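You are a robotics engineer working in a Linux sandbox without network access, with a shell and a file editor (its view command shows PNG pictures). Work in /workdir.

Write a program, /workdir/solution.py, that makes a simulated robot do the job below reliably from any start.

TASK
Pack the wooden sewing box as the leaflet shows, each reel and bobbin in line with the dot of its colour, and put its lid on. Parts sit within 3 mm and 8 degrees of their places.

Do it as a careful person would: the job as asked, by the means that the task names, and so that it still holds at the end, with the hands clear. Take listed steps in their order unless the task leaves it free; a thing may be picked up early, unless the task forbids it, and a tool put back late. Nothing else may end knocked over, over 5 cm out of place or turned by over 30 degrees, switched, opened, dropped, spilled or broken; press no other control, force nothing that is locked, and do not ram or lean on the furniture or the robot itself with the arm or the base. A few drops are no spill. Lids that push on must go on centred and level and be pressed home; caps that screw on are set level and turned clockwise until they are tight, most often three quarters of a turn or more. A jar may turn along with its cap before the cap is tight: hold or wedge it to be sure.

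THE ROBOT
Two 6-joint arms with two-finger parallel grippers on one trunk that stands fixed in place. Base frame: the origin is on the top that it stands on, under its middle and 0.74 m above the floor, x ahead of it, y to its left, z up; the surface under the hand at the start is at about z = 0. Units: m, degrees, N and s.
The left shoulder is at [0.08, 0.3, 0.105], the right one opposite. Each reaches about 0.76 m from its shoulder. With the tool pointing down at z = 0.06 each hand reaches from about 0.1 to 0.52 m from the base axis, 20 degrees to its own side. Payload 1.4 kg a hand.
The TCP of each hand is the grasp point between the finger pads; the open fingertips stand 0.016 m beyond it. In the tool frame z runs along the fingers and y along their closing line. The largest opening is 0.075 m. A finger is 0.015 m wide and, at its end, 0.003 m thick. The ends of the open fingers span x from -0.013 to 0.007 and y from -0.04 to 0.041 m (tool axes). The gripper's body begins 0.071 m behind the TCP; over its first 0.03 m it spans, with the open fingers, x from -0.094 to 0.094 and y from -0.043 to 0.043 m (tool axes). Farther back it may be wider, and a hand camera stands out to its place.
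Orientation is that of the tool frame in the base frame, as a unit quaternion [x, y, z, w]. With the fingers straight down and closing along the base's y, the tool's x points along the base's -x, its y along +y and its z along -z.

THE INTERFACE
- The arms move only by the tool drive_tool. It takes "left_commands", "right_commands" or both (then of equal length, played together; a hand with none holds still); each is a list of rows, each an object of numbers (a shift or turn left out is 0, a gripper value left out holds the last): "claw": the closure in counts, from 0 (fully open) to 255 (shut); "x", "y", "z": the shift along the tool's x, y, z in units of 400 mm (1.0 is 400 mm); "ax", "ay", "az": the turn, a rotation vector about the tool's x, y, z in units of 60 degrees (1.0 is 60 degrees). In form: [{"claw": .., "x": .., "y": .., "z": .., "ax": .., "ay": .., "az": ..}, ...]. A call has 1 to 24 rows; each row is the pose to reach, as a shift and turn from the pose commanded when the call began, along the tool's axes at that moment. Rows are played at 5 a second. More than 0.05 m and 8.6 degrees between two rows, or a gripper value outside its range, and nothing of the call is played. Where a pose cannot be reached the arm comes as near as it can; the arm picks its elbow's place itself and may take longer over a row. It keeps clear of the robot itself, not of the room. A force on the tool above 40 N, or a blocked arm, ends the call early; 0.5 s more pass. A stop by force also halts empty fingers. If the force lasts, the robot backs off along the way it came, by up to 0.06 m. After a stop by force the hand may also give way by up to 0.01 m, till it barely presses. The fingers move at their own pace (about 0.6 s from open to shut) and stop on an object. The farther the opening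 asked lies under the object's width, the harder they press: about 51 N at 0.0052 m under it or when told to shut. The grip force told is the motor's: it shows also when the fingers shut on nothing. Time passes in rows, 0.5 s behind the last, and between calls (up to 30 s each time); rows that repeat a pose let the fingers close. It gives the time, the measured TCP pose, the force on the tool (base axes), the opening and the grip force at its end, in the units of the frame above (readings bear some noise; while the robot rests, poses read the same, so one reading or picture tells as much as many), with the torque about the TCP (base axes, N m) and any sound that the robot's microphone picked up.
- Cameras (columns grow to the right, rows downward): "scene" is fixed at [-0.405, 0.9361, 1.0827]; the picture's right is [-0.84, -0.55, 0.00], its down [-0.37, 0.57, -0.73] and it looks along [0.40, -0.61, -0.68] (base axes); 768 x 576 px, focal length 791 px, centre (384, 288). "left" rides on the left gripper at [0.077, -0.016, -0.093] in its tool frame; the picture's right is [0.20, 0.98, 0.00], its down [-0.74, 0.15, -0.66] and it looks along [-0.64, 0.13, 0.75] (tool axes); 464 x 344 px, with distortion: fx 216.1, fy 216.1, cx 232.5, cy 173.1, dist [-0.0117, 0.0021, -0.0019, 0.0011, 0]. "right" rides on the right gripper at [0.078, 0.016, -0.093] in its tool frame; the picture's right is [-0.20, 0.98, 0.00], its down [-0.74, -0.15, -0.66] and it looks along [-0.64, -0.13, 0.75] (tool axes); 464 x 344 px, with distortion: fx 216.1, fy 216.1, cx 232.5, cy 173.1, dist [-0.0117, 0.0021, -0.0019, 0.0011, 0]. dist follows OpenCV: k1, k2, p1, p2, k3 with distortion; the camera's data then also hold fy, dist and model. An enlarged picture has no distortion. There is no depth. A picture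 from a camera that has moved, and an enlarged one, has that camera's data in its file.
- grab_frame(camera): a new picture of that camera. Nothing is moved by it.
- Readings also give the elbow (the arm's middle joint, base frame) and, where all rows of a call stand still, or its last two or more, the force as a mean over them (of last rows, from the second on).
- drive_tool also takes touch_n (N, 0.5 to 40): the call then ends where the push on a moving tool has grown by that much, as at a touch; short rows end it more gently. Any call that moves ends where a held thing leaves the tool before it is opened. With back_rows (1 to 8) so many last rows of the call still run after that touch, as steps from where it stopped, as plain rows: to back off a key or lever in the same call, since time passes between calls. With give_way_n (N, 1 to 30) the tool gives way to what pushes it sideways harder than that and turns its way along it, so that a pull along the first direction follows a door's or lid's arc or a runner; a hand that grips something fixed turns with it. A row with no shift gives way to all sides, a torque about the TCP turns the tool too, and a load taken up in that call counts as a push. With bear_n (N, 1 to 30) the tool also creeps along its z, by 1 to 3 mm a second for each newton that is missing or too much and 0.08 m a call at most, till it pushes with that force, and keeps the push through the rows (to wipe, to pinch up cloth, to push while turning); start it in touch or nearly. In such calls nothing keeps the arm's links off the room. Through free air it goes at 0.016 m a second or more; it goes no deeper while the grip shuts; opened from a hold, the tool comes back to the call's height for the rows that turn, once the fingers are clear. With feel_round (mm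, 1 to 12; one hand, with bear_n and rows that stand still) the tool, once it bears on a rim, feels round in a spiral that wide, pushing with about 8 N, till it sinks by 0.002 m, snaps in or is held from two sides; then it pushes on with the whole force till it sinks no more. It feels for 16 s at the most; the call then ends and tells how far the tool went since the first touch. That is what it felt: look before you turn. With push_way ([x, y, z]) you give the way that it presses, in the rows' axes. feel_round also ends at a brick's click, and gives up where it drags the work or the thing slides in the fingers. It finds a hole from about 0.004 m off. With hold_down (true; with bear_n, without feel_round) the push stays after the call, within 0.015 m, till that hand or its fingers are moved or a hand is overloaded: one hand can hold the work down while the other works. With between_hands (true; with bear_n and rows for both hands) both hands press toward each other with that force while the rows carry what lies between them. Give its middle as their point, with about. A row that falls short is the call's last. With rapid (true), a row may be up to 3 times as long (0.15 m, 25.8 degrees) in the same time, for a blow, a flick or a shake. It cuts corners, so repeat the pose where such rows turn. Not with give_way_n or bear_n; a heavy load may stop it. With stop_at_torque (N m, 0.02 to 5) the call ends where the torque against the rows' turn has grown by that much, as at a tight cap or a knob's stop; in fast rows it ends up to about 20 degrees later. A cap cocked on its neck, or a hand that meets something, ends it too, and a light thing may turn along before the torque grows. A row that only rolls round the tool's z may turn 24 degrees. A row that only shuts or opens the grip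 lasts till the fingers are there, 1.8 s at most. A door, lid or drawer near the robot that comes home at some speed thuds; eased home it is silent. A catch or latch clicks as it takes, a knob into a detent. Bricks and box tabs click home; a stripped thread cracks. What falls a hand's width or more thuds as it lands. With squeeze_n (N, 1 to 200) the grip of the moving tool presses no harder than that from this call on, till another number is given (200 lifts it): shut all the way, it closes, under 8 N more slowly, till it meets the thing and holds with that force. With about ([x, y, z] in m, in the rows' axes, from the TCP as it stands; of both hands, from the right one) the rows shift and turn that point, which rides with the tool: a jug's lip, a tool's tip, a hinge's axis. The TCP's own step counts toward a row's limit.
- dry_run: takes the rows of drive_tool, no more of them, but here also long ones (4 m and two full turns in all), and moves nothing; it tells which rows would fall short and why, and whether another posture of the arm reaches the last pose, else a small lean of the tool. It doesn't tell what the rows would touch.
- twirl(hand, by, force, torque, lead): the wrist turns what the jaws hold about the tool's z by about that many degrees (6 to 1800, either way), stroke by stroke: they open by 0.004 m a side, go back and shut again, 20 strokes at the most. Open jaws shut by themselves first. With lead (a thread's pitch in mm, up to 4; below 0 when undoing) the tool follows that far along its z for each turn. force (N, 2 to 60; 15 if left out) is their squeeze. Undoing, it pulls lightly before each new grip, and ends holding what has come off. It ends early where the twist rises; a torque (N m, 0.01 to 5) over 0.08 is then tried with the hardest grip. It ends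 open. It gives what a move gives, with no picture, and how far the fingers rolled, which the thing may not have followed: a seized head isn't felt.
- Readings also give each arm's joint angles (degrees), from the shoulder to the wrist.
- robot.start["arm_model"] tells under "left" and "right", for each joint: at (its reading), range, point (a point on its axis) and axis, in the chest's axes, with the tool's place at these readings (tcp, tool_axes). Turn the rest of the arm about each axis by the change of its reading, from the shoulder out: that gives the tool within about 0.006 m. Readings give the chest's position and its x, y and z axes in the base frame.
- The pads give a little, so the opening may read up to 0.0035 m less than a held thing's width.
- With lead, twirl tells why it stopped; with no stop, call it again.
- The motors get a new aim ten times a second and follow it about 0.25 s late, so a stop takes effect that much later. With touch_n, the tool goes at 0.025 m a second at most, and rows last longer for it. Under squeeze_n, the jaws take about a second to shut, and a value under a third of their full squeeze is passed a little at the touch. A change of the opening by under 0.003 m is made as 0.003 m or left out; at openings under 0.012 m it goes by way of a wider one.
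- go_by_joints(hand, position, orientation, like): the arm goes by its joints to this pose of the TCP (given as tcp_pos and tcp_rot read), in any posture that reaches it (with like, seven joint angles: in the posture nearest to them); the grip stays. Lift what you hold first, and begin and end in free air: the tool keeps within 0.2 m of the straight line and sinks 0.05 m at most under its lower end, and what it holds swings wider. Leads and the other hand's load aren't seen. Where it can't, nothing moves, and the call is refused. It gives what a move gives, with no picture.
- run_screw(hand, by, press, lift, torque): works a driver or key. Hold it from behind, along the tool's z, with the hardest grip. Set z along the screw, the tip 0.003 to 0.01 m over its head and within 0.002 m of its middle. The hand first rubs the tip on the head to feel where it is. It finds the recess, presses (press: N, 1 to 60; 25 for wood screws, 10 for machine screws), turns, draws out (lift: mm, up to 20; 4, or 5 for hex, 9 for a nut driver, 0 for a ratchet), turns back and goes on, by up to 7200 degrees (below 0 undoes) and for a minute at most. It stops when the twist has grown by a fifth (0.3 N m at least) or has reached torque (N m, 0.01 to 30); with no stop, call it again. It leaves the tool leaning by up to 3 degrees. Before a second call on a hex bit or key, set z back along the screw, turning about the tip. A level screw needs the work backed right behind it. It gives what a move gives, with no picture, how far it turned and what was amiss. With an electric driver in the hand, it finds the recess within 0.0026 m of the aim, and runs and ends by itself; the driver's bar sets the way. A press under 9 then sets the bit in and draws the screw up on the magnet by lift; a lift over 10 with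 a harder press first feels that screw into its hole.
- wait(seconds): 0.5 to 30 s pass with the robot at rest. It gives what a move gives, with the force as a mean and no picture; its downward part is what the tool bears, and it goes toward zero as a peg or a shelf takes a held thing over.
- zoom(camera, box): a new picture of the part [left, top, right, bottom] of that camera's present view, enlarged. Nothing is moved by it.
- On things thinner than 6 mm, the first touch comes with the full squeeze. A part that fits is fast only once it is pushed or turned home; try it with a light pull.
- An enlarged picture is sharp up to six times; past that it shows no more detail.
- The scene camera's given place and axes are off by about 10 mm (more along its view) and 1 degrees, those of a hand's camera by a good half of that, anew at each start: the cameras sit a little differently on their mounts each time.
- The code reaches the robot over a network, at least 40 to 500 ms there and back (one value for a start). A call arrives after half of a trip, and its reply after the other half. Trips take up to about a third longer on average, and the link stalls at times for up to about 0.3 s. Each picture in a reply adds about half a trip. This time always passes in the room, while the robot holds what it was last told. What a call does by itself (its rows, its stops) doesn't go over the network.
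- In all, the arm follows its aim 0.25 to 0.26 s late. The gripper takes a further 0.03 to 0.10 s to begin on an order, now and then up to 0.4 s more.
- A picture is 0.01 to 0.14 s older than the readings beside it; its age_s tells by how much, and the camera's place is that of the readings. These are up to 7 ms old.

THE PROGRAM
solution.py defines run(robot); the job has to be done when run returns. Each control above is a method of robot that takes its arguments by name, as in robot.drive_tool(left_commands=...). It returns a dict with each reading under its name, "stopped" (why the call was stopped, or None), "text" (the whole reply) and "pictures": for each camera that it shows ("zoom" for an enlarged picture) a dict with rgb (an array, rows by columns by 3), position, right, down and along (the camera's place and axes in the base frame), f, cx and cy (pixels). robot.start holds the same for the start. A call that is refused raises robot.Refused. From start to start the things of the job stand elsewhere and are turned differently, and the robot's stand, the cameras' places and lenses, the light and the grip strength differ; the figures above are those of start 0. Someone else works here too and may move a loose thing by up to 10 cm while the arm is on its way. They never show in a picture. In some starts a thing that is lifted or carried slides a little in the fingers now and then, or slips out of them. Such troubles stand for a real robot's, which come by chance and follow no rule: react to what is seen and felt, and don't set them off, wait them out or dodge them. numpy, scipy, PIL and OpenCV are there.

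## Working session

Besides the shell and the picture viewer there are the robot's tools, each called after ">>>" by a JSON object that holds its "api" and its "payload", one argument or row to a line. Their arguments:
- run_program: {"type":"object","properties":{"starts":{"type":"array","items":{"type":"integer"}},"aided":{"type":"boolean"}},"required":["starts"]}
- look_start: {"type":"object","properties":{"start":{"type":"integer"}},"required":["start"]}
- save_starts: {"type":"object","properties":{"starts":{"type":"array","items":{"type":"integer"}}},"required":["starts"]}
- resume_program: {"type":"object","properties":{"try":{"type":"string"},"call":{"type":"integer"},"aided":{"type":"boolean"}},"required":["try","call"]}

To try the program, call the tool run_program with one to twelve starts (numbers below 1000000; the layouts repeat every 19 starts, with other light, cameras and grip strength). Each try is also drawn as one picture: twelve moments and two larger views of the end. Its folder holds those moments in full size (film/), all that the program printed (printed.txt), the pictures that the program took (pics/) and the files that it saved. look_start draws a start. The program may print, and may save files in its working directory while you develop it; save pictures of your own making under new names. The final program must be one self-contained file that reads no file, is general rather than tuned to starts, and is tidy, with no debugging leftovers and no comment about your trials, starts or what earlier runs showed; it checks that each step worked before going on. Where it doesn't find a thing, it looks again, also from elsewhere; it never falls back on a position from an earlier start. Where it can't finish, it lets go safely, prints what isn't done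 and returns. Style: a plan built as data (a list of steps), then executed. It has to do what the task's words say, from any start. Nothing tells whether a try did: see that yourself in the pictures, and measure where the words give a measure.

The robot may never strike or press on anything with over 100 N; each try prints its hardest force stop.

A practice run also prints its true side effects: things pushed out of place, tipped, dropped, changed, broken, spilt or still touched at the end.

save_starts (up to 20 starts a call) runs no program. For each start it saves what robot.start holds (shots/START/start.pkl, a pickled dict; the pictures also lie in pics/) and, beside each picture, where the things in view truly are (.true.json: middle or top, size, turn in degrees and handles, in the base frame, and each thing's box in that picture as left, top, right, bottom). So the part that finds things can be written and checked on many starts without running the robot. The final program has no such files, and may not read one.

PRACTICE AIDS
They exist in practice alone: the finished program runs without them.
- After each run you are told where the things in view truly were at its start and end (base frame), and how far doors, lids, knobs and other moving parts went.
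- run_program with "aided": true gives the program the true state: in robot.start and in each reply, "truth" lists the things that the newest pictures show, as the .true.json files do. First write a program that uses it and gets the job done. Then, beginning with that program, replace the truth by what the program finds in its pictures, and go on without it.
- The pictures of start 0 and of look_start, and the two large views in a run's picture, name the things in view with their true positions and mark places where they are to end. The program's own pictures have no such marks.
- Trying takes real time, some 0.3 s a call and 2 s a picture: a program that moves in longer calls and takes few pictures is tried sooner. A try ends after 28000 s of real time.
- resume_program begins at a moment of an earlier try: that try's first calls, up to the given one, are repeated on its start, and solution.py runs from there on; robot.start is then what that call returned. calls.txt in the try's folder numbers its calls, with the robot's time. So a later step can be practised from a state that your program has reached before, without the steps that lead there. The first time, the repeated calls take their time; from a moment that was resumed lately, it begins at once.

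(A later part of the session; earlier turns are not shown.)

```bash
cd /workdir && cat mod/arm.py mod/planner.py
```

```text
from belief import *
from dev import *  # dev

# ---------------------------------------------------------------- driving an arm

WIDE, FRICTION = 0.075, 0.27 * DEG
STIFFNESS = np.array([70, 70, 70, 9, 9, 9])


class Trouble(Exception):
    """A move or a look did not turn out as planned."""


def strides(hand, start, end, pace):
    """Joint angles from start to end, so far apart that each makes one row, easing in and out."""
    fine = np.linspace(start, end, 41)
    T = forward(hand, fine)
    steps = untwist(inv(T[:-1]) @ T[1:], np.zeros(3))
    rows = np.r_[0, np.cumsum(np.maximum(length(steps[:, :3]) / 0.045, length(steps[:, 3:]) / (8 * DEG)) / pace + 1e-9)]
    share = np.cumsum(np.r_[0.7, np.ones(int(rows[-1])), 0.3])
    return np.array([np.interp(share / share[-1] * rows[-1], rows, column) for column in fine.T]).T


class Arm:
    """One arm. aim holds the joint angles last commanded, which the soft joints trail."""

    def __init__(self, robot, hand, belief):
        self.robot, self.hand, self.belief = robot, hand, belief
        self.note(robot.start)
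        self.aim, self.homed = self.q, False

    @property
    def q(self):
        return self.belief.q[self.hand]

    @property
    def tool(self):
        return self.belief.tool(self.hand)

    def note(self, reply):
        self.belief.moved(self.hand, inverse(self.hand, read_pose(reply, self.hand)))
        self.opening, self.force = reply[self.hand + '_opening'], np.array(reply[self.hand + '_contact_force'])

    def commands(self, path, opening=None):
        claw = {} if opening is None else {'claw': float(np.clip(255 * (1 - opening / WIDE), 0, 255))}
        steps = untwist(inv(forward(self.hand, self.aim)) @ forward(self.hand, path), np.zeros(3)) / np.repeat([0.4, 60 * DEG], 3)
        return {self.hand + '_commands': [dict(zip(('x', 'y', 'z', 'ax', 'ay', 'az'), step.tolist()), **claw) for step in steps]}

    def allowed(self, waypoints):
        """Whether the robot would follow a way without coming too near to itself."""
        path = np.vstack([np.linspace(a, b, n + 1)[1:] for a, b, n in zip([self.aim, *waypoints], waypoints, (3, 14, 3, 2))])
        return 'fall short' not in self.robot.dry_run(**self.commands(path))['text']

    def play(self, path, opening=None, **options):
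        """Drives through joint angles, a row for each."""
        self.homed = False
        for rows in np.array_split(np.array(path), (len(path) + 23) // 24):
            reply = self.robot.drive_tool(**self.commands(rows, opening), **options)
            self.note(reply)
            self.aim = self.q if reply['stopped'] else rows[-1]
            if len(reply['text'].split('time:')[0]) > 3: dev('  TEXT', reply['text'].split('time:')[0].strip())  # dev
            if reply['stopped']:
                raise Trouble(f'the {self.hand} arm was {reply["stopped"]}')

    def follow(self, waypoints, opening=None):
        """Drives through waypoints in joint angles, slowly on the first and the last leg."""
        legs = zip([self.aim, *waypoints], waypoints, (0.5, 1, 0.5))
        self.play([q for a, b, pace in legs if np.abs(a - b).max() > 0.01 * DEG for q in strides(self.hand, a, b, pace)], opening)
        self.aim = np.clip(self.aim, self.q - 3 * FRICTION, self.q + 3 * FRICTION)

    def line(self, T, step):
        """Joint angles along a straight line of the tool, about step apart and closer at the end."""
        d = untwist(T @ inv(self.tool), self.tool[:3, 3])
        share = np.cumsum(np.r_[np.ones(int(max(length(d[:3]) / step, length(d[3:]) / (5 * DEG)))), 0.6, 0.25])
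        path = self.belief.joints(self.hand, twist(d * share[:, None] / share[-1], self.tool[:3, 3]) @ self.tool)
        if joint_room(path).min() < -1.5 * DEG:
            raise Trouble(f'the {self.hand} arm cannot reach')
        return path

    def glide(self, T, step=12 * MM, opening=None):
        """Moves straight on to T, with the joints trailing as they do now."""
        self.play(self.line(T, step) + np.clip(self.aim - self.q, -6 * FRICTION, 6 * FRICTION), opening)

    def rise(self, T, opening=None):
        """Moves straight to T, with no push left on anything."""
        self.play(self.line(T, 12 * MM), opening)

    def home_in(self, T, opening=None):
        """Comes down to T with each joint always from the same side, so that its friction and its backlash repeat."""
        goal, path = self.belief.joints(self.hand, T), self.line(shift(z=4 * MM) @ T, 12 * MM)
        way = np.where(goal - path[-1] < -0.3 * DEG, -1, 1) * np.maximum(np.abs(goal - path[-1]), DEG)
        trail = self.aim - self.q if self.homed else FRICTION * np.sign(way)
        self.play(np.vstack([path + goal - way - path[-1], goal - way * np.array([[0.5], [0.25], [0.08], [0]])]) + trail, opening)
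        self.homed = True

    def press(self, T, point, force):
        """Pushes a point that rides with the tool straight down, toward tool pose T, and eases off again."""
        goal = self.belief.joints(self.hand, T)
        lever = untwist(self.belief.tool(self.hand, self.q + 1e-6 * np.eye(6)) @ inv(self.tool), point)[:, Z] / 1e-6
        self.play(np.repeat(strides(self.hand, self.aim, goal - force * lever / STIFFNESS, 0.3), 2, 0))
        dev('  pressed', (self.tool - T)[:3, 3] / MM, self.force)
        self.play(strides(self.hand, self.aim, self.q, 0.6))

    def grip(self, opening, **options):
        self.play([self.aim], opening, **options)
from arm import *

# ---------------------------------------------------------------- room to move

TILTS = np.arange(-138, 139, 6) * DEG
PINCH = np.array([-1.5, 0, 11]) * MM
GAP, LET_GO, RELAY = 2.5 * MM, 1.5 * MM, 4.0


class Kind:
    """A sort of part. A hold is (height, spin, offset, width, dislike), in mm and degrees; spins is how often it looks
    the same in a turn about its axis, and flips about its side; set down askew by up to lean, it falls onto its foot."""

    def __init__(self, shape, colour, holds, spins=24, flips=2, lean=18):
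        self.shape, self.colour, self.round, self.lean = shape, colour, spins > 2, lean * DEG
        height, spin, offset, width, self.dislike = np.array(holds, float).T
        self.widths, self.lowest = width * MM, height.min() * MM
        self.spins = turn(Z, np.arange(spins) * 2 * np.pi / spins)
        self.flips = shift(*shape.centre) @ turn(Y, np.arange(flips) * 2 * np.pi / flips) @ shift(*-shape.centre)
        self.twins = (self.flips[:, None] @ self.spins).reshape(-1, 4, 4)
        holds = shift(offset * MM, 0, height * MM) @ turn(Z, spin * DEG)
        self.grasps = self.twins @ (holds @ turn(Y, np.pi - TILTS)[:, None] @ shift(*-PINCH))[:, :, None]
        self.outline = shape.points[::1 + len(shape.points) // 150]

    def nearest(self, goal, T):
        """The pose most like T in which the part looks the same as it does at goal."""
        twins = goal @ self.twins
        best = twins[np.einsum('kij,ij', twins[:, :3, :3], T[:3, :3]).argmax()]
        R = best[:3, :3].T @ T[:3, :3]
        return best @ turn(Z, self.round * np.arctan2(R[Y, X] - R[X, Y], R[X, X] + R[Y, Y]))


def heights(width, *levels):
    return [(level, 0, 0, width, 0.25 * i) for i, level in enumerate(levels)]


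@functools.cache
def hand_balls(opening):
    """Small balls along the edges of the gripper and its camera; the farther from the fingertips, the larger."""
    z = np.r_[16, 13.4, np.arange(10, -20, -4), np.arange(-22, -73, -7)]
    back, front, thick = (np.interp(-z, -FINGER[:, 0], FINGER[:, i]) for i in (1, 2, 3))
    finger = np.vstack([np.c_[x, y + opening / MM / 2, z] for x, y in (
        (back, 0 * z), (front, 0 * z), (front, thick), (back + 0.3 * thick, 0.7 * thick), ((back + front) / 2, 0.9 * thick))])
    palm = [(x, y, -70) for x in range(-94, 20, 12) for y in (0, 22, 43)]
    half = np.vstack([np.c_[finger, np.interp(finger[:, Z], (-60, 10), (5, 1.2))], np.c_[palm, np.full(len(palm), 5)],
                      [(83, 17, -100, 23), (52, 10, -108, 24), (20, 10, -110, 28)]])
    return np.vstack([half, half * (1, -1, 1, 1)]) * MM


def carry(T, balls):
    centres = apply(T, balls[:, :3])
    return np.concatenate([centres, np.broadcast_to(balls[:, 3:], (*centres.shape[:-1], 1))], -1)


def gap_between(balls, others):
    a, b = balls[..., :3], others[:, :3]
    apart = np.sqrt(np.abs((a * a).sum(-1)[..., None] + (b * b).sum(-1) - 2 * a @ b.T))
    return ((apart - others[:, 3]).min(-1) - balls[..., 3]).min(-1)


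class Terrain:
    """The heights of things as seen from above, and for each height how far each place is from anything higher."""

    CELL, CORNER, SIZE = 1.5 * MM, np.array([-0.09, -0.54]), np.array([560, 860])

    def __init__(self, bodies):
        self.height = np.zeros(self.SIZE, np.float32)
        for hull in sorted((apply(body.T, hull) for body in bodies for hull in body.shape.hulls), key=lambda h: h[:, Z].max()):
            step = 0.5 * MM if hull[:, Z].max() < 0.075 else 0.015
            corners = np.round((hull[:, 1::-1] - self.CORNER[::-1]) / self.CELL * 16).astype(np.int32)
            cv2.fillConvexPoly(self.height, cv2.convexHull(corners), max(np.ceil(hull[:, Z].max() / step - 0.3) * step, 0.0), shift=4)
        self.levels, self.maps = np.unique(self.height), {}

    def cells(self, points):
        return np.clip(np.round((points[..., :2] - self.CORNER) / self.CELL), 0, self.SIZE - 1).astype(np.int32) @ (self.SIZE[1], 1)

    def top(self, points):
        return self.height.ravel()[self.cells(points)]

    def clearance(self, balls, margin=0.0):
        """The least sideways distance from some balls to anything that reaches up to them."""
        radius, cells = balls[..., 3] + margin, self.cells(balls)
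        level, room = np.searchsorted(self.levels, balls[..., Z] - radius, 'right') - 1, np.zeros(cells.shape, np.float32)
        for k in np.flatnonzero(np.bincount(level[level >= 0])):
            if k not in self.maps:
                free = cv2.distanceTransform((self.height <= self.levels[k]).astype(np.uint8), cv2.DIST_L2, 5)
                self.maps[k] = (np.minimum(free, 85) * 3).astype(np.uint8).ravel()
            here = level == k
            room[here] = self.maps[k][cells[here]] * (self.CELL / 3)
        return (room - radius).min(-1)

    def settle(self, shape, T):
        """A pose raised or lowered till the shape rests on the ground."""
        points = apply(T, shape.points)
        return shift(z=np.percentile(self.top(points) - points[:, Z], 99)) @ T

    def lift(self, kind, T):
        """How far a part has to rise to be free of its neighbours, and the fingers to be free of the part."""
        points, lifts = apply(T, kind.outline), np.arange(0.015, 0.12, 0.005)
        free = self.clearance(carry(shift(z=lifts), np.c_[points, np.full(len(points), 8 * MM)])) > 0
        return max(lifts[free.argmax()], np.ptp(points[:, Z]) - kind.lowest * abs(T[Z, Z]) + 0.012)


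LINK_BALLS = (BALLS[:, 0] >= 2) & (BALLS[:, 0] <= 5)


def routes(belief, terrain, hand, goal, load):
    """Ways, as waypoints in joint angles, that take an arm and the balls of its load to a goal; the roomiest first."""
    start, raised = belief.q[hand], np.array([0, 5, 11, 19, 30, 45])[:, None] * DEG * (0, -1, 0, 0, 0, 0)
    folded = [np.r_[q[0], np.array([-25, 115, 65, 0]) * DEG, q[5]] for q in (start, goal)]
    ways = np.array([(start, a, b, goal) for a in (*(start + raised), folded[0]) for b in (*(goal + raised), folded[1])])
    q = np.concatenate([np.linspace(ways[:, i], ways[:, i + 1], n, axis=1)[:, 1:] for i, n in enumerate((6, 36, 7))], 1)[:, :-1]
    arm, tools = belief.balls(hand, q), belief.tool(hand, q)
    balls = np.concatenate([arm[..., LINK_BALLS, :], carry(tools, load)], -2)
    other, = set(SIDE) - {hand}
    from_ends = np.minimum(*(length(tools[..., :3, 3] - belief.tool(hand, end)[:3, 3]) for end in (start, goal)))
    tight = [terrain.clearance(balls, margin) < 0 for margin in (0.5 * MM, np.minimum(0.3 * from_ends + MM, 0.014)[..., None], 0.025)]
    struck = tight[0] | (gap_between(arm, np.vstack([belief.balls(other), POLE])) < 0)
    leaving = np.cumprod(struck, axis=1).astype(bool) & (np.arange(q.shape[1]) < 4)
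    effort = np.abs(np.diff(ways, axis=1)).max(2).sum(1) + 2 * (tools[..., Z, 3].max(1) - tools[..., Z, 3].min())
    cost = effort + (4 * leaving + 2 * tight[1] + 0.03 * tight[2]).sum(1)
    cost[(struck & ~leaving).any(1) | (ways[..., 1].min(1) < LOWEST[1])] = np.inf
    return [list(ways[k, 1:]) for k in np.argsort(cost) if np.isfinite(cost[k])]


# ---------------------------------------------------------------- where and how to hold a part

PARKED = {'left': np.array([75, -35, 125, 70, 0, 0]) * DEG, 'right': np.array([0, -60, 120, 80, 0, 0]) * DEG}


def opening_for(width, gap):
    return round(float(np.clip(width + 2 * gap, 0.013, WIDE)), 3)


def strain(belief, terrain, hand, tools, width, gap, lift):
    """How awkward it is to come straight down to each of some tool poses (infinite: impossible), and the room at the fingers."""
    shape, tools = tools.shape[:-2], tools.reshape(-1, 4, 4)
    cost, room = np.full(len(tools), np.inf), np.zeros(len(tools))
    i = np.flatnonzero((tools[:, Z, Z] < -0.42) & (np.abs(tools[:, Z, Y]) < 0.4))
    if len(i):
        q = belief.joints(hand, tools[i])
        slack = np.minimum(joint_room(q), joint_room(belief.joints(hand, shift(z=lift) @ tools[i])))
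        i, q, slack = (a[slack > 1.5 * DEG] for a in (i, q, slack))
    if len(i):
        room[i] = np.minimum(*(terrain.clearance(carry(tools[i], hand_balls(w))) for w in (round(width, 3), opening_for(width, gap))))
        other, = set(SIDE) - {hand}
        arm = belief.balls(hand, q)
        free = np.min([terrain.clearance(arm[:, LINK_BALLS]), gap_between(arm, np.vstack([belief.balls(other, PARKED[other]), POLE])) - 5 * MM,
                       gap_between(arm[:, BALLS[:, 0] >= 4], np.vstack([FOOT, belief.balls(hand)[:2]])) + 12 * MM], 0)
        cost[i] = (4 * np.exp(-room[i] / (2 * MM)) + 2.5 * np.exp(-slack / (4 * DEG)) + 3 * np.exp(-np.abs(free) / (15 * MM))
                   + 2 * (1 + tools[i, Z, Z]) + 12 * tools[i, Z, Y] ** 2 + 0.06 * q[:, 5] ** 2
                   + sum(weight * np.exp(-dot(q - bad, q - bad) / (20 * DEG) ** 2) for bad, weight in belief.shunned[hand])
                   + np.where((room[i] > 0) & (free > 5 * MM), 0, np.inf))
    return cost.reshape(shape), room.reshape(shape)


@dataclasses.dataclass
class Move:
    """A way down to a part that lies, or is to lie, at pose T."""
    cost: float
    hand: str = ''
    T: np.ndarray = None
    tool: np.ndarray = None
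    width: float = 0.0
    room: float = 0.0
    lift: float = 0.0
    final: bool = False


class Router:
    """Plans one part's way to its goal, if need be over stops on the table, where the other hand or another grip takes over.
    With no goal, any stop far enough from where the part is will do."""

    def __init__(self, belief, terrain, kind, goal, source):
        self.belief, self.terrain, self.kind, self.goal, self.source = belief, terrain, kind, goal, source
        self.onward = {hand: np.full(kind.grasps.shape[:2], np.inf) if goal is None else self.table(hand, goal) for hand in SIDE}
        self.stops, self.depth = [], 0

    def strains(self, hand, T, grasps, gap=GAP):
        lift = self.terrain.lift(self.kind, T)
        both = [strain(self.belief, self.terrain, hand, T @ grasps[:, k], width, gap, lift) for k, width in enumerate(self.kind.widths)]
        return *np.stack(both, 2), lift

    def table(self, hand, T):
        """The least strain at a pose for each tilt and hold."""
        grasps = self.kind.grasps[:, :, :len(self.kind.spins) * (1 + (T[Z, Z] < 0.5 and len(self.kind.flips) > 1))]
        return self.strains(hand, T, grasps, LET_GO)[0].min(2)

    def rests(self, lying):
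        """Poses on free parts of the table, well apart."""
        kind, rests = self.kind, []
        spots = shift(*np.array(list(itertools.product(np.arange(0.13, 0.4, 0.02), np.arange(-0.3, 0.3, 0.02)))).T)
        if lying:
            turns = turn(Z, np.arange(6) * np.pi / 3) @ shift(-kind.shape.centre[Z], 0, kind.shape.hi[X]) @ turn(Y, 90 * DEG)
        else:
            turns = turn(Z, np.arange(1 if kind.round else 6) * np.pi / 6)
        for R in turns:
            outline = apply(R, kind.outline) * (1, 1, 0) + (0, 0, MM)
            room = self.terrain.clearance(carry(spots, np.c_[outline, np.zeros(len(outline))]))
            merit = np.minimum(room, 0.05) - 0.2 * length(spots[:, :2, 3] - (0.2, 0))
            if self.goal is None:
                merit[length(spots[:, :2, 3] - self.source[:2, 3]) < 0.08] = -1
            for _ in range(5 if len(turns) == 1 else 2):
                k = np.where(room > 0.012, merit, -1).argmax()
                if room[k] > 0.012 and merit[k] > -1:
                    rests.append(spots[k] @ R)
                    merit[length(spots[:, :2, 3] - spots[k, :2, 3]) < 0.055] = -1
        return rests

    def leans(self, T):
        most = int(self.kind.lean / (6 * DEG) + 0.01) if T[Z, Z] > 0.5 else 0
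        return [(k, 1.5 * (k / max(most, 1)) ** 2) for k in range(-most, most + 1)]

    def widen(self):
        """Adds stops where the part stands, and the next time stops where it lies."""
        self.depth += 1
        if self.depth == 1 or self.kind.round:
            self.stops += [[T, {hand: self.table(hand, T) for hand in SIDE}, np.inf] for T in self.rests(self.depth > 1)]
        for _ in range(2):
            for stop in self.stops:
                T, tables, _ = stop
                done = self.goal is None and T[Z, Z] > 0.5
                stop[2] = 0 if done else RELAY * (1 + (T[Z, Z] < 0.5)) + min((tables[h] + self.kind.dislike + self.onward[h]).min() for h in SIDE)
            for (T, tables, later), hand in itertools.product(self.stops, SIDE):
                for k, dislike in self.leans(T):
                    self.onward[hand] = np.minimum(self.onward[hand], np.roll(tables[hand], k, 0) + dislike + later)

    def search(self, moves):
        while True:
            best = min(moves(), key=lambda move: move.cost, default=Move(np.inf))
            if best.cost < (RELAY + 1, 4 * RELAY, np.inf)[self.depth] or self.depth == 2:
                return best
            self.widen()

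    def take(self, T, hands=SIDE, nearness=0.0):
        """The best grasp of the part at pose T; with nearness, one that needs little turning of the hand."""
        strains = {hand: self.strains(hand, T, self.kind.grasps) for hand in hands}

        def moves():
            for hand, (cost, room, lift) in strains.items():
                tools = T @ self.kind.grasps
                turning = 3 - np.einsum('...ij,ij', tools[..., :3, :3], self.belief.tool(hand)[:3, :3])
                total = cost + (self.onward[hand] + self.kind.dislike)[..., None] + nearness * np.sqrt(np.abs(turning))
                k = np.unravel_index(total.argmin(), total.shape)
                yield Move(total[k], hand, T, tools[k], self.kind.widths[k[1]], room[k], lift)

        return self.search(moves)

    def put(self, hand, grip, width, nearness=0.0):
        """The best place to bring the part to, held at pose grip in the tool."""
        def move(T, poses, dislike, final):
            lift, tools = self.terrain.lift(self.kind, T), poses @ inv(grip)
            cost, room = strain(self.belief, self.terrain, hand, tools, width, LET_GO, lift)
            cost = cost + dislike + nearness * np.sqrt(np.abs(3 - np.einsum('...ij,ij', tools[..., :3, :3], self.belief.tool(hand)[:3, :3])))
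            k = cost.argmin()
            return Move(cost[k], hand, T, tools[k], width, room[k], lift, final)

        def moves():
            if self.goal is not None:
                yield from (move(self.goal, shift(z=drop * MM) @ self.goal @ self.kind.twins, drop / 3, True) for drop in (0, 2))
            for T, _, later in self.stops:
                for k, dislike in self.leans(T):
                    askew = twist(np.r_[0, 0, 0, grip[Y, :3] * k * 6 * DEG], self.kind.shape.centre)
                    poses = T @ self.kind.twins @ askew
                    poses[:, Z, 3] -= apply(poses, self.kind.outline)[..., Z].min(1)
                    yield move(T, poses, dislike + later, False)

        return self.search(moves)
```

```bash
cd /workdir && cat mod/world.py mod/search.py
```

```text
from planner import *

# ---------------------------------------------------------------- the things of the job


@dataclasses.dataclass(eq=False)
class Part:
    """seat is its place in the box (mm), catch how high above that it can first be caught, and T where it is, if known."""
    name: str
    kind: Kind
    seat: tuple
    catch: float
    push: float = 0
    T: np.ndarray = None
    packed: bool = False

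    @property
    def body(self):
        return Body(self.kind.shape, self.T)


def make_parts():
    """The parts, those first that are the easiest to tell from the rest."""
    flat = [(22, 0, 0, 8, 0), (28, 0, 0, 8, 0.25), (22, 90, 0, 40, 1), (28, 90, 0, 40, 1.25)]
    along = [(height, 0, offset, 5, abs(offset) / 25 + height / 30 - 1) for height in (30, 38) for offset in (0, -25, 25, -50, 50, -68, 68)]
    return [Part('lid', Kind(LID, 'wood', heights(16, 22), 2, 1, 0), (0, 0, RIM - 6, 0), 6, 14),
            Part('tape measure', Kind(TAPE, 'pink', heights(48, 14.5, 12.8)), (-34, -2, FLOOR, 0), 5.7),
            Part('pincushion', Kind(CUSHION, 'green', heights(40, 17.5, 20.5, 14.8), flips=1), (100, 52, FLOOR, 0), 7.6),
            Part('needle tube', Kind(TUBE, 'purple', heights(16, 34, 43), lean=6), (100, -26, FLOOR, 0), 15.6),
            Part('divider', Kind(DIVIDER, 'beech', along, 2, 2, 0), (64, 0, FLOOR, 90), 46.1),
            *(Part(f'{t} reel', Kind(reel_shape(t), t, heights(30, 26, 33)), (0, 50, FLOOR, 0), 26.1) for t in THREADS[::-1]),
            Part('chalk', Kind(CHALK, 'chalk', flat, 2, 4, 6), (100, -62, FLOOR, 0), 13.4),
            Part('thimble', Kind(THIMBLE, 'brass', heights(18, 8, 11), flips=1), (100, 6, 26.6, 0), 12),
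            *(Part(f'{t} bobbin', Kind(bobbin_shape(t), t, heights(20, 7.4, 8.6, 9.8)), (0, -56, SHELF, 0), 9.2, 14) for t in THREADS[::-1])]


BOX_AREA, BOARD_AREA, LID_AREA = ((0.14, 0.55), (-0.08, 0.42)), ((0.14, 0.55), (-0.38, 0.1)), ((0.12, 0.56), (0.22, 0.72))
PART_AREAS = (((0.27, 0.57), (-0.38, 0.13)), ((0.01, 0.32), (-0.38, 0.13)))
UNEXPLORED = Body(Shape([(100, 520, -400, 700, 0, 70, 'table'), (520, 760, -400, 700, 0, 250, 'paper')], pitch=100), np.eye(4))
ASIDE = {hand: np.array([(base, *bend, 0, 0) for base in bases for bend in ((-60, 120, 80), (-35, 125, 70), (-75, 150, 45), (0, 80, 80))]) * DEG
         for hand, bases in (('left', (75, 0, 40, 110, 140, -35)), ('right', (0, 30, 60)))}


def grid(area, n=7, height=0.02):
    return np.array([(x, y, height) for x in np.linspace(*area[0], n) for y in np.linspace(*area[1], n)])


def around(point, reach):
    return (point[X] - reach, point[X] + reach), (point[Y] - reach, point[Y] + reach)


class World:
    """What is known of the table, and the looks that keep it up to date."""

    def __init__(self, robot):
        self.robot, self.belief = robot, Belief(robot.start)
        self.arms = {hand: Arm(robot, hand, self.belief) for hand in SIDE}
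        self.gain = {name: white_balance(picture['rgb']) for name, picture in robot.start['pictures'].items()}
        self.lens = {name: View(name, picture, self.gain[name]) for name, picture in robot.start['pictures'].items()}
        self.parts = {part.name: part for part in make_parts()}
        self.landmarks, self.leaflet, self.wall, self.dots = {}, None, -0.39, np.zeros((5, 5))
        self.surveyed, self.held, self.holder = False, None, None

    # ------------------------------------------------------------ bodies

    def landmark(self, name):
        return Body(self.landmarks[name], self.belief.place(name))

    def goal(self, part):
        x, y, z, yaw = part.seat
        if part.kind.colour in THREADS:
            x = COLUMNS[self.threads().index(part.kind.colour)]
        return self.belief.place('box') @ shift(x * MM, y * MM, z * MM) @ turn(Z, yaw * DEG)

    def threads(self):
        """The dots' colours from one end of the shelf to the other."""
        return tuple(THREADS[k] for k in linear_sum_assignment(self.dots)[1])

    def load(self, x=None):
        return self.belief.tool(self.holder, x=x) @ self.belief.place('load', x)

    def things(self, *but):
        for part in self.parts.values():
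            if part.packed or part is self.held:
                part.T = self.goal(part) if part.packed else self.load()
        return [part.body for part in self.parts.values() if part.T is not None and part not in but]

    def fixtures(self, *but):
        return [STAND, POSTS, *filter(None, [self.leaflet]), *(self.landmark(name) for name in self.landmarks if name not in but)]

    def scenery(self, view, *but):
        """All bodies that a view may show, but for some."""
        bodies = [TABLE, *self.fixtures(*but), *self.things(*but)]
        if view.name in SIDE:
            bodies += [Body(PALM, view.tool), *fingers(view.tool, view.opening)]
        return bodies

    def terrain(self, *but):
        wall = Body(Shape([(-90, 760, -600, self.wall / MM, 0, 600, 'table')], pitch=100), np.eye(4))
        return Terrain([wall, *self.fixtures(), *self.things(self.held, *but), *([] if self.surveyed else [UNEXPLORED])])

    # ------------------------------------------------------------ moving about

    def travel(self, hand, goal, opening=None, then=()):
        """Takes an arm to some joint angles, if it can then go on to others."""
        arm = self.arms[hand]
        if np.abs(goal - arm.q).max() > 0.8 * DEG:
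            balls = hand_balls(round(max(arm.opening, opening or 0), 2))[::2]
            if self.held and hand == self.holder:
                points = apply(self.belief.place('load'), self.held.kind.outline[::2])
                balls = np.vstack([balls, np.c_[points, np.full(len(points), MM)]])
            for way in routes(self.belief, self.terrain(), hand, goal, balls)[:12:3]:
                if arm.allowed([*way, *then]):
                    return arm.follow(way, opening)
            raise Trouble(f'no free way for the {hand} arm')

    def park(self, *hands):
        for hand in hands:
            self.travel(hand, PARKED[hand])

    def unblock(self, points):
        """Moves the arms to where they hide the fewest of some points from the scene camera."""
        eye = self.belief.camera('scene')[:3, 3]
        rays = unit(points - eye)
        for hand, postures in ASIDE.items():
            balls = self.belief.balls(hand, np.vstack([self.belief.q[hand], postures]))
            centres = balls[..., :3] - eye
            hidden = ((centres ** 2).sum(-1)[..., None] - (centres @ rays.T) ** 2 < (balls[..., 3:] + 0.01) ** 2).any(1).mean(1)
            cost = hidden[1:] + 0.015 * length(postures - self.belief.q[hand]) + 0.02
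            for k in np.argsort(cost)[:np.sum(cost < hidden[0])]:
                with contextlib.suppress(Trouble):
                    self.travel(hand, postures[k])
                    break

    def visit(self, hand, point, side=0.0, distance=0.18):
        """Turns a hand's camera on a point, from so far to the side; tells whether it could."""
        out = point - SHOULDER[hand]
        yaw, tilt, far = np.array(list(itertools.product(np.arange(-75, 76, 15) * DEG, np.arange(0, 46, 15) * DEG, (0.1, 0.13, 0.17, 0.22)))).T
        tools = shift(*point) @ turn(Z, np.arctan2(out[Y], out[X]) + yaw) @ turn(Y, np.pi - tilt) @ shift(0.35 * far - 0.04, 0, -far)
        q, (other,) = self.belief.joints(hand, tools), set(SIDE) - {hand}
        cost = np.where((joint_room(q) > 3 * DEG) & (tools[:, Z, 3] > 0.11), np.abs(yaw - side) + tilt + 8 * np.abs(far - distance), np.inf)
        self.park(other)
        for k in np.argsort(cost)[:min(np.isfinite(cost).sum(), 4)]:
            with contextlib.suppress(Trouble):
                self.travel(hand, q[k], opening=WIDE)
                return True
        return False

    # ------------------------------------------------------------ looking

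    def picture(self, name, points=None, most=6.0):
        """A view of a camera, enlarged up to most times to hold some points."""
        if points is None:
            picture = self.robot.grab_frame(camera=name)['pictures'][name]
        else:
            lens = self.lens[name]
            lens.T = self.belief.camera(name)
            uv = np.clip(lens.project(points), 0, lens.size)
            size = np.clip((np.ptp(uv, axis=0) / lens.size).max(), 1 / most, 1) * lens.size
            corner = np.clip((uv.min(0) + uv.max(0) - size) / 2, 0, lens.size - size)
            picture = self.robot.zoom(camera=name, box=np.r_[corner, corner + size].astype(int).tolist())['pictures']['zoom']
        view = View(name, picture, self.gain[name])
        if name in SIDE:
            self.belief.moved(name, inverse(name, view.T @ inv(self.belief.origin[name])))
            view.tool, view.opening = self.belief.tool(name), self.arms[name].opening
        view.T = self.belief.camera(name)
        for hand in set(SIDE) - {name}:
            view.hide(self.belief.balls(hand)[1:])
        view.hide(POLE)
        return view

    def align(self, view, *but):
        """Corrects the belief by the landmarks in a view, and tells how well each one showed."""
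        scores, board = {}, self.belief.place('board') if 'board' in self.landmarks else None
        for name in [name for name in self.landmarks if name not in but]:
            body = self.landmark(name)
            if view.shows(view.project(apply(body.T, body.shape.points[::7]))).mean() > 0.03:
                fit = self.belief.learn(view, functools.partial(self.belief.place, name), [body], self.scenery(view, name, *but))
                scores[name] = fit.score if fit.count >= 40 else 0.0
                if view.name in SIDE:
                    view.tool = self.belief.tool(view.name)
        if board is not None:
            for thing in (*self.parts.values(), self.leaflet):
                if thing and thing.T is not None:
                    thing.T = self.belief.place('board') @ inv(board) @ thing.T
        return scores

    def overview(self, area, *but):
        self.unblock(grid(area))
        view = self.picture('scene', grid(area))
        self.align(view, *but)
        return view

    def calibrate(self, hand):
        """Finds how the camera sits on a hand, from its open fingers."""
        view = self.picture(hand, apply(self.belief.tool(hand), [(x, y, z) for x, z in ((0.01, 0.035), (-0.05, -0.05)) for y in (-0.06, 0.06)]))
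        fit = self.belief.learn(view, lambda x: self.belief.tool(hand, x=x), fingers(view.tool, view.opening, 5),
                                fingers(view.tool @ shift(z=-0.1 * MM), view.opening + 0.2 * MM), 0.3)
        return fit.score
from world import *

# ---------------------------------------------------------------- finding things

SURE, LIKELY = 0.66, 0.55
LEVEL, ASKEW = spread((0, 0, 0.5), (0.5, 0.5, 0)), spread((2, 2, 2), (10, 10, 10))
HOLDERS = {DIVIDER: shift(0.122, 0, 0.006) @ turn(Z, 90 * DEG), CHALK: shift(0.01, 0.093, 0.006) @ turn(Z, 90 * DEG)}
PARTS_AREA, ANYWHERE = ((0.01, 0.57), (-0.38, 0.13)), ((-0.03, 0.6), (-0.42, 0.45))


class Finder(World):
    """Finds the box, the board, the leaflet and the parts, wherever they are."""

    def best_rectangle(self, view, shape, height, area, *but):
        """The pose of a box, board or lid anywhere in an area, and the share of its edges that the view shows."""
        others, found = self.scenery(view, *but), [(None, 0.0)]
        for T in rectangles(view, shape.hi[:2], height, area, 7):
            for twin in (T, T @ turn(Z, np.pi))[:1 + (shape is not LID)]:
                for cov in (spread((7, 7, 4), (0.6, 0.6, 2)), spread(4, 0.7)):
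                    fit = Fit(view, [Body(shape, twin)], others, twin[:3, 3], cov)
                    twin = fit.motion @ twin
                    if fit.score < 0.25:
                        break
                found.append((twin, fit.score * min(fit.count / 150, 1)))
            if max(score for _, score in found) > 0.62:
                break
        return max(found, key=lambda f: f[1])

    def find_rectangle(self, shape, height, area, *but):
        for widen in (0, 0.05, 0.12):
            wider = tuple((lo - widen, hi + widen) for lo, hi in area)
            view = self.overview(wider, *but)
            T, score = self.best_rectangle(view, shape, height, wider, *but)
            if score > 0.45:
                return T, view
        raise Trouble('the box, its lid or the board is not to be seen')

    def find_landmark(self, name, shape, height, area):
        T, view = self.find_rectangle(shape, height, area, name)
        self.landmarks[name] = shape
        self.belief.put(name, shift(*T[:2, 3]) @ turn(Z, np.arctan2(T[Y, X], T[X, X])), spread((8, 8, 0), (0, 0, 1.5)))
        self.align(view)
        return view

    def find_leaflet(self):
        """The leaflet stands behind the board and the box, leaning back."""
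        board = self.belief.place('board')
        view = self.overview(((board[X, 3] + 0.14, board[X, 3] + 0.34), (board[Y, 3] + 0.03, board[Y, 3] + 0.56)))
        guesses = board @ shift(0.165, np.array([0.3, 0.25, 0.35, 0.2, 0.4]), 0.002) @ turn(Y, -58 * DEG)
        fits = [(Fit(view, [Body(LEAFLET, T)], self.scenery(view), T[:3, 3], spread((8, 18, 0.5), (0.1, 1, 2))), T) for T in guesses]
        fit, T = max(fits, key=lambda f: f[0].score)
        self.leaflet = Body(LEAFLET, fit.motion @ T if fit.score > 0.5 else guesses[0])

    def read_dots(self, view):
        points = apply(self.belief.place('box'), np.array([(x, DOT_ROW, SHELF) for x in COLUMNS]) * MM)
        uv, clear = view.project(points), cast(view.eye, unit(points - view.eye), self.scenery(view))[0] > length(points - view.eye) - 2 * MM
        colours, expected = sample(view.rgb, uv), RGB[[PAINTS.index(t) for t in THREADS]]
        self.dots += (clear & view.shows(uv))[:, None] * length(colours[:, None] - expected)

    def ground(self, point):
        """The height of the table, board, floor, shelf or lid under a point."""
        tops = [0.0]
        for body in (*map(self.landmark, self.landmarks), *(b for b in self.things() if b.shape is LID)):
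            blocks, p = body.shape.blocks, apply(inv(body.T), point)[:2]
            wide = (np.ptp(blocks[:, :2], axis=2) > 0.04) & (blocks[:, :2, 0] < p) & (p < blocks[:, :2, 1])
            tops += list(blocks[wide.all(1), Z, 1] + body.T[Z, 3])
        return max(tops)

    def resting(self, part, view, seed, pitch, yaw):
        """A part, so turned, that rests where a view sees the point seed."""
        shape, ray = part.kind.shape, seed - view.eye
        R = turn(Z, yaw) @ turn(Y, pitch) @ shift(*-shape.centre)
        for _ in range(2):
            seed = view.eye + ray * (self.ground(seed) - apply(R, part.kind.outline)[:, Z].min() - view.eye[Z]) / ray[Z]
        return Body(shape, shift(*seed) @ R)

    def postures(self, part, view, seed):
        """Likely poses of a part at a seed, each with the freedom that goes with it: standing, lying or leaning."""
        kind, others = part.kind, self.scenery(view, part)
        for pitches, yaws, freedom in (((0,), range(0, 1 if kind.round else 180, 20), LEVEL),
                                       ((90,), range(0, 180 if len(kind.flips) > 1 else 360, 36), LEVEL), ((20, 45), range(0, 360, 72), ASKEW)):
            cov = freedom + spread((4, 4, 0), (0, 0, 15))
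            patches = [Patch(view, self.resting(part, view, seed, p * DEG, yaw * DEG), others, kind.colour) for p in pitches for yaw in yaws]
            T, match = max((patch.search(cov, 3) for patch in patches if patch.seen > 0.15), key=lambda t: t[1], default=(None, 0))
            if match > 0.25:
                sighting = Sighting(view, Body(kind.shape, T), others, kind.colour, cov * 0.5)
                if sighting.quality > 0.42:
                    yield sighting.T, freedom

    def confirm(self, part, T, freedom, views):
        """A part's pose as all views that show it there have it, and how well they agree with it."""
        shape, cov, votes = part.kind.shape, freedom + spread((3, 3, 0), (0, 0, 4)), []
        for view in views:
            body, others = Body(shape, T), self.scenery(view, part)
            if view.shows(view.project(body.corners)).any() and Patch(view, body, others, part.kind.colour).seen > 0.3:
                sighting = Sighting(view, body, others, part.kind.colour, cov)
                votes.append(((sighting.match + sighting.score) / 2, sighting.seen * min(view.pixels_per_metre(body.centre) * MM, 1.5)))
                if votes[-1][0] > LIKELY:
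                    T, cov = sighting.T, sighting.cov + spread((1.5, 1.5, 0), (0, 0, 1)) + 0.1 * freedom
                elif len(votes) > 1 and max(votes)[0] < LIKELY:
                    break
        quality, weight = np.array([(0.3, 0.2), *votes]).T
        doubt = buried(apply(T, part.kind.outline), [*self.fixtures(), *self.things(part)]) + 0.05 * (freedom is ASKEW)
        return T, quality @ weight / weight.sum() - doubt

    def candidates(self, part, views, area):
        shape, wooden = part.kind.shape, [self.landmark(name) for name in self.landmarks]
        if shape in HOLDERS:
            yield self.belief.place('board') @ HOLDERS[shape], LEVEL
        for view in views:
            known = [*self.things(part), self.leaflet, STAND, POSTS, *(fingers(view.tool, view.opening) if view.name in SIDE else [])]
            for seed in blobs(view, part.kind.colour, min(shape.hi[X], 0.02), shape.centre[Z] + 5 * MM, area, known, wooden, 3):
                yield from self.postures(part, view, seed)

    def find(self, part, views, area, least):
        best = None, least
        for T, freedom in self.candidates(part, views, area):
            best = max(best, self.confirm(part, T, freedom, views), key=lambda b: b[1])
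            if best[1] > SURE:
                break
        part.T = best[0]
        part.quality = best[1]  # dev
        return part.T is not None

    def glance(self, hand, point, side=0.0, distance=0.18):
        """A view of a point from a hand's camera, if that hand gets there."""
        if not self.visit(hand, point, side, distance):
            return []
        view = self.picture(hand)
        self.align(view)
        return [view]

    def survey(self):
        for arm in self.arms.values():
            arm.follow([arm.q - np.array([0, 20, 0, 0, 0, 0]) * DEG])
        self.park(*SIDE)
        for hand in SIDE:
            self.calibrate(hand)
        self.belief.learn(self.picture('scene'), lambda x: np.eye(4), [STAND], [TABLE, POSTS])
        views = [self.find_landmark('box', box_shape(), RIM * MM, BOX_AREA)]
        self.find_landmark('board', BOARD, 6 * MM, BOARD_AREA)
        box, board = (self.belief.place(name)[:3, 3] for name in ('box', 'board'))
        self.wall = min(self.wall, board[Y] - 0.3)
        self.find_leaflet()
        self.parts['lid'].T = self.find_rectangle(LID, 0.018, LID_AREA)[0]
        views += self.glance('left', box) + self.glance('left', box, -0.8)
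        for view in views:
            self.read_dots(view)
        self.landmarks['box'] = box_shape(self.threads())
        views = [self.overview(area) for area in PART_AREAS]
        for hand, x, y, side in (('left', 0, 0.08, 0), ('right', -0.1, 0, 0), ('right', 0.05, 0, 0.6), ('right', 0.03, -0.08, -0.4)):
            views += self.glance(hand, board + (x, y, 0), side)
        for least in (LIKELY + 0.05, LIKELY - 0.05):
            for part in self.parts.values():
                if part.T is None:
                    self.find(part, views, PARTS_AREA, least)
        self.surveyed = True
```

```bash
cd /workdir && cat mod/skills.py mod/dev.py dv.py
```

```text
from search import *

# ---------------------------------------------------------------- taking and placing

SQUEEZE = 40


def turned(cov, T):
    """The covariance of a twist, given in the axes of pose T, in the outer axes."""
    R = block_diag(T[:3, :3], T[:3, :3])
    return R @ cov @ R.T


def alike(A, B):
    d = untwist(A @ inv(B), B[:3, 3])
    return length(d[:3]) < 8 * MM and length(d[3:]) < 10 * DEG


class Packer(Finder):
    """Takes parts and sets them down under the hands' cameras."""

    def router(self, part, goal):
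        return Router(self.belief, self.terrain(part), part.kind, goal, part.T)

    def approach(self, move, opening=None):
        """Brings the tool to where it can come straight down; tells whether it could."""
        if not np.isfinite(move.cost):
            raise Trouble('no grip fits')
        self.park(*set(SIDE) - {move.hand})
        above, below = (self.belief.joints(move.hand, shift(z=z) @ move.tool) for z in (move.lift, 0))
        try:
            self.travel(move.hand, above, opening, [below])
        except Trouble as trouble:
            dev('  approach', trouble)
            if 'no free way' not in str(trouble):
                raise
            self.belief.shunned[move.hand].append((below, 20))
            return False
        self.arms[move.hand].home_in(shift(z=move.lift) @ move.tool, opening)
        return True

    def close_up(self, hand, *bodies):
        return self.picture(hand, np.vstack([b.centre + 1.5 * (b.corners - b.centre) for b in bodies]), 4.5)

    def study(self, part, hand):
        """Looks at a part from close by, and tells how far above its ground it seems to be."""
        self.align(self.picture(hand))
        view, shape = self.close_up(hand, part.body), part.kind.shape
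        sighting = Sighting(view, part.body, self.scenery(view, part), part.kind.colour, spread((4, 4, 1.5), (4, 4, 4)))
        T, tilt = sighting.T, np.arccos(min(abs(sighting.T[Z, Z]), 1))
        dev('  study', f'{sighting.match:.2f} {sighting.score:.2f} {sighting.seen:.2f}', (T - part.T)[:3, 3] / MM, f'tilt {tilt / DEG:.1f}')
        dump(self, view, part, part.T, 'study')  # dev
        if sighting.quality < 0.45:
            raise Trouble(f'the {part.name} is not where it was')
        centre, level = apply(T, shape.centre), min(tilt, 90 * DEG - tilt) < 5 * DEG
        if tilt < 5 * DEG or part.kind.round:
            heading = T[:2, X if tilt < 5 * DEG else Z]
            pitch = np.arccos(np.clip(T[Z, Z], -1, 1))
            T = shift(*centre) @ turn(Z, np.arctan2(*heading[::-1])) @ turn(Y, np.round(pitch / (90 * DEG)) * 90 * DEG if level else pitch) @ shift(*-shape.centre)
        above = np.clip(apply(T, shape.points)[:, Z].min() - self.ground(centre), -4 * MM, 4 * MM) * level
        part.T = shift(z=-above) @ T
        return above

    def take(self, part, goal):
        move = self.router(part, goal).take(part.T)
        for _ in range(6):
            if not self.approach(move, opening_for(move.width, GAP + min(move.room / 2, 5 * MM))):
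                move = self.router(part, goal).take(part.T)
                continue
            above = self.study(part, move.hand)
            last, move = move, self.router(part, goal).take(part.T, nearness=2.0)
            dev('  take', move.hand, f'cost {move.cost:.1f} room {move.room / MM:.1f} above {above / MM:.1f}')
            if move.hand == last.hand and alike(move.tool, last.tool):
                break
        else:
            raise Trouble(f'no grip on the {part.name}')
        arm, tool = self.arms[move.hand], shift(z=above) @ move.tool
        opening = opening_for(move.width, GAP + min(move.room / 2, 5 * MM))
        arm.home_in(shift(z=move.lift - 4 * MM) @ tool, opening)
        arm.glide(tool, 8 * MM)
        grip = inv(arm.tool) @ shift(z=above) @ part.T
        dev('  down', (arm.tool - tool)[:3, 3] / MM)
        arm.grip(0, squeeze_n=SQUEEZE)
        dev('  grip', f'{arm.opening / MM:.1f}', move.width / MM)
        if not -4.5 * MM < arm.opening - move.width < 1.5 * MM:
            arm.grip(opening)
            arm.rise(shift(z=move.lift) @ tool)
            raise Trouble(f'the fingers missed the {part.name}')
        self.held, self.holder, self.width = part, move.hand, move.width
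        self.belief.put('load', shift(y=-apply(grip, part.kind.shape.centre)[Y]) @ grip, spread(0, 0))
        arm.rise(shift(z=move.lift) @ tool)
        self.check_load()

    def check_load(self):
        """Measures how the part sits in the fingers."""
        view = self.close_up(self.holder, Body(self.held.kind.shape, self.load()))
        part, before = self.held, self.load()
        cov = turned(spread((2, 0.5, 2), (1.5, 4, 1.5)), view.tool)
        dump(self, view, part, before, 'load')  # dev
        sighting = Sighting(view, Body(part.kind.shape, before), self.scenery(view, part), part.kind.colour, cov)
        d = untwist(inv(view.tool) @ sighting.T @ inv(before) @ view.tool, apply(inv(view.tool) @ before, part.kind.shape.centre))  # dev
        dev('  load', f'{sighting.match:.2f} {sighting.score:.2f} {sighting.seen:.2f}', d[:3] / MM, d[3:] / DEG)
        if sighting.quality > 0.45:
            self.belief.put('load', inv(view.tool) @ sighting.T, spread(0, 0))

    def over(self, move, height):
        """The tool's pose that holds the part so high over its seat."""
        grip = self.belief.place('load')
        return shift(z=height) @ self.held.kind.nearest(self.goal(self.held), move.tool @ grip) @ inv(grip)

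    def off_seat(self, move):
        """How far the held part's foot is from its seat."""
        return untwist(self.arms[self.holder].tool @ inv(self.over(move, 0)), self.goal(self.held)[:3, 3])

    def put(self, goal):
        part, arm = self.held, self.arms[self.holder]
        for _ in range(5):
            move = self.router(part, goal).put(self.holder, self.belief.place('load'), self.width)
            dev('  put', f'cost {move.cost:.1f} room {move.room / MM:.1f}', move.final)
            if self.approach(move):
                break
        else:
            raise Trouble(f'no way to set the {part.name} down')
        if move.final:
            self.insert(move)
        else:
            arm.glide(shift(z=4 * MM) @ move.tool)
            arm.glide(shift(z=-2 * MM) @ move.tool, 2 * MM)
        tool = arm.tool
        arm.grip(opening_for(move.width, LET_GO + min(move.room / 2, 4 * MM)))
        self.held, part.packed, part.T = None, move.final, move.T
        arm.rise(shift(z=move.lift) @ tool)
        if move.final:
            self.inspect(part, arm.hand)

    def insert(self, move):
        part, arm, catch = self.held, self.arms[self.holder], self.held.catch * MM
        self.belief.loosen('box', spread((0.7, 0.7, 0), (0, 0, 0.2)))
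        self.align(self.picture(self.holder))
        for k in range(6):
            arm.home_in(self.over(move, catch + 3 * MM))
            before = arm.tool  # dev
            view = self.picture(self.holder)
            score = self.align(view)
            if k == 0:
                dump(self, view, part, self.load(), 'wide')  # dev
                self.check_load()
            miss = self.off_seat(move)
            dev('  miss', miss[:3] / MM - (0, 0, part.catch + 3), miss[3:] / DEG, 'seen', (arm.tool - before)[:3, 3] / MM, f'{score["box"]:.2f}')
            if length(miss[:2]) < 0.55 * MM:
                break
        for height in sorted({max(catch - 7 * MM, 0), 0}, reverse=True):
            arm.glide(self.over(move, height), 2.5 * MM if height or catch < 8 * MM else 6 * MM)
            dev('  in', height / MM, self.off_seat(move)[:3] / MM, arm.force)
            if part.push:
                break
        if part.push:
            arm.press(self.over(move, 0), self.goal(part)[:3, 3], part.push)
            dev('  after', self.off_seat(move)[:3] / MM, arm.force)

    def inspect(self, part, hand):
        self.align(self.picture(hand))
        view = self.close_up(hand, part.body)
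        dump(self, view, part, part.T, 'seat')  # dev
        sighting = Sighting(view, part.body, self.scenery(view, part), part.kind.colour, spread((1, 1, 2.5), (4, 4, 1)))
        dev('  seat', f'{sighting.match:.2f} {sighting.score:.2f} {sighting.seen:.2f}', (sighting.T - part.T)[:3, 3] / MM, f'tilt {np.arccos(sighting.T[Z, Z]) / DEG:.1f}')
import time,pickle,numpy as np
from PIL import Image
np.set_printoptions(precision=1,suppress=True,linewidth=200)
def dev(*a):
    with open('dev.txt','a') as f: print(*a,file=f)
def keep(w,name):
    import copy
    c=copy.copy(w);c.robot=None;c.arms={h:copy.copy(a) for h,a in w.arms.items()}
    for a in c.arms.values(): a.robot=None
    c.lens={k:copy.copy(v) for k,v in w.lens.items()}
    for v in c.lens.values(): v.rgb=v.hidden=None;v.maps={}
    c.parts={n:(p.T,p.packed) for n,p in w.parts.items()};c.held=w.held and w.held.name
    c.landmarks=list(w.landmarks);c.leaflet=w.leaflet.T
    pickle.dump(c.__dict__,open(f'{name}.pkl','wb'))
def restore(w,path):
    from shapes import box_shape,BOARD,Body,LEAFLET
    d=pickle.load(open(path,'rb'));robot=w.robot;parts=w.parts
    w.__dict__.update(d);w.robot=robot;w.parts=parts
    for n,(T,k) in d['parts'].items(): parts[n].T,parts[n].packed=T,k
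    w.held=d['held'] and parts[d['held']];w.landmarks=dict(box=box_shape(w.threads()),board=BOARD);w.leaflet=Body(LEAFLET,d['leaflet'])
    for a in w.arms.values(): a.robot=robot
class Counted:
    """numbers the calls like calls.txt"""
    def __init__(s,r,n=0): s.r,s.n,s.start,s.Refused,s.t=r,n,r.start,r.Refused,0
    def __getattr__(s,k):
        def f(**a):
            s.n+=1;o=getattr(s.r,k)(**a);s.t=o.get('time',s.t);return o
        return f
def snap(w,view,bodies,name):
    import cv2
    from vision import Edges
    im=cv2.resize(np.clip(view.rgb,0,255).astype(np.uint8),None,fx=1.5,fy=1.5)
    for b in bodies:
        e=Edges(view,[b],[o for o in w.scenery(view) if o.shape is not b.shape])
        for u in view.project(e.P): cv2.circle(im,tuple(np.round(((u+.5)*1.5-.5)*16).astype(int).tolist()),8,(0,255,0),-1,cv2.LINE_AA,4)
    Image.fromarray(im).save(f'{w.robot.n:04d}_{name.replace(" ","_")}.jpg',quality=88)
def dump(w,view,part,T,tag):
    import copy
    from shapes import TABLE,STAND,POSTS
    v=copy.copy(view);v.rgb=np.clip(np.round(v.rgb),0,255).astype(np.uint8);v.maps={};v.__dict__.pop('hsv',0)
    w.things();st=dict(parts={n:p.T for n,p in w.parts.items() if p.T is not None},box=w.belief.place('box'),board=w.belief.place('board'),leaflet=w.leaflet.T,threads=w.threads())
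    pickle.dump((v,part.name,T,st),open(f'd{w.robot.n:04d}_{tag}_{part.name.replace(" ","_")}.pkl','wb'))
import sys,pickle,json,time,glob; sys.path.insert(0,'/workdir/mod')
from vision import *
from PIL import Image
np.set_printoptions(precision=3,suppress=True,linewidth=170)
def mont(ims,name,cols=2,scale=1.0):
    ims=[np.clip(np.asarray(i),0,255).astype(np.uint8) for i in ims]
    if scale!=1: ims=[cv2.resize(i,None,fx=scale,fy=scale,interpolation=cv2.INTER_AREA if scale<1 else cv2.INTER_CUBIC) for i in ims]
    h=max(i.shape[0] for i in ims);w=max(i.shape[1] for i in ims)
    W=np.zeros((h*((len(ims)+cols-1)//cols),w*cols,3),np.uint8)
    for k,i in enumerate(ims):
        if i.ndim==2: i=np.dstack([i]*3)
        W[(k//cols)*h:(k//cols)*h+i.shape[0],(k%cols)*w:(k%cols)*w+i.shape[1]]=i[...,:3]
    Image.fromarray(W).save('/workdir/v/'+name+'.png')
def overlay(view,bodies,others=(),k=1,col=(0,255,0),im=None):
    if im is None: im=cv2.resize(np.clip(view.rgb,0,255).astype(np.uint8),None,fx=k,fy=k,interpolation=cv2.INTER_CUBIC)
    for b in bodies:
        e=Edges(view,[b],[o for o in [*bodies,*others] if o is not b])
        for u in view.project(e.P): cv2.circle(im,tuple(np.round(((u+.5)*k-.5)*16).astype(int).tolist()),8,col,-1,cv2.LINE_AA,4)
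    return im
def load(path):
    d=json.load(open(path+'.json'));d['rgb']=np.array(Image.open(path+'.png').convert('RGB'));return d
def truth(s):
    th=json.load(open(f'/workdir/shots/{s%19}/pics/000_scene.true.json'))['things']
    b=th[0];c=[t for t in th if 'chalk' in t['name']][0]['centre']
    return shift(*b['centre'][:2])@turn(Z,b['yaw']*DEG),shift(c[0]-.01,c[1]-.093),th
def start(s): return pickle.load(open(f'/workdir/shots/{s}/start.pkl','rb'))
def read(r,h): return pose(Rotation.from_quat(r[h+'_tcp_rot']),r[h+'_tcp_pos'])
def xyw(T): return np.r_[T[:2,3]*1000,np.degrees(np.arctan2(T[1,0],T[0,0]))].round(1)
def offline(s,run=None):
    from search import Finder as World
    class R: start=globals()['start'](s%19)
    p=sorted(glob.glob(f'/workdir/runs/{run or "*"}_start{s}/survey.pkl'))[-1]
    views,belief,gain=pickle.load(open(p,'rb'))
    w=World(R());w.belief=belief;w.gain=gain;w.landmarks=dict(box=box_shape(),board=BOARD)
    for a in w.arms.values(): a.belief=belief
    for v in views.values(): v.rgb=v.rgb.astype(np.float32)
    return w,views
def true_parts(s):
    out={};n=dict(reel=0,bobbin=0)
    th=truth(s)[2]
    order=[t for t in th if 'reel' in t['name'] or 'bobbin' in t['name']]
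    k=-1
    for t in order:
        if 'reel' in t['name']: k+=1
        out[THREADS[min(k,4)]+(' reel' if 'reel' in t['name'] else ' bobbin')]=t
    for t in th:
        for a,b in (('tape','tape measure'),('cushion','pincushion'),('tube','needle tube'),('chalk','chalk'),('thimble','thimble'),('divider','divider'),('lid','lid')):
            if a in t['name']: out[b]=t
    return out
def show(run,pats,name='a',cols=2,scale=1.0):
    fs=[f for p in pats for f in sorted(glob.glob(f'/workdir/runs/{run}/{p}'))]
    print([f.split('/')[-1] for f in fs]);mont([np.array(Image.open(f).convert('RGB')) for f in fs],name,cols,scale)
```

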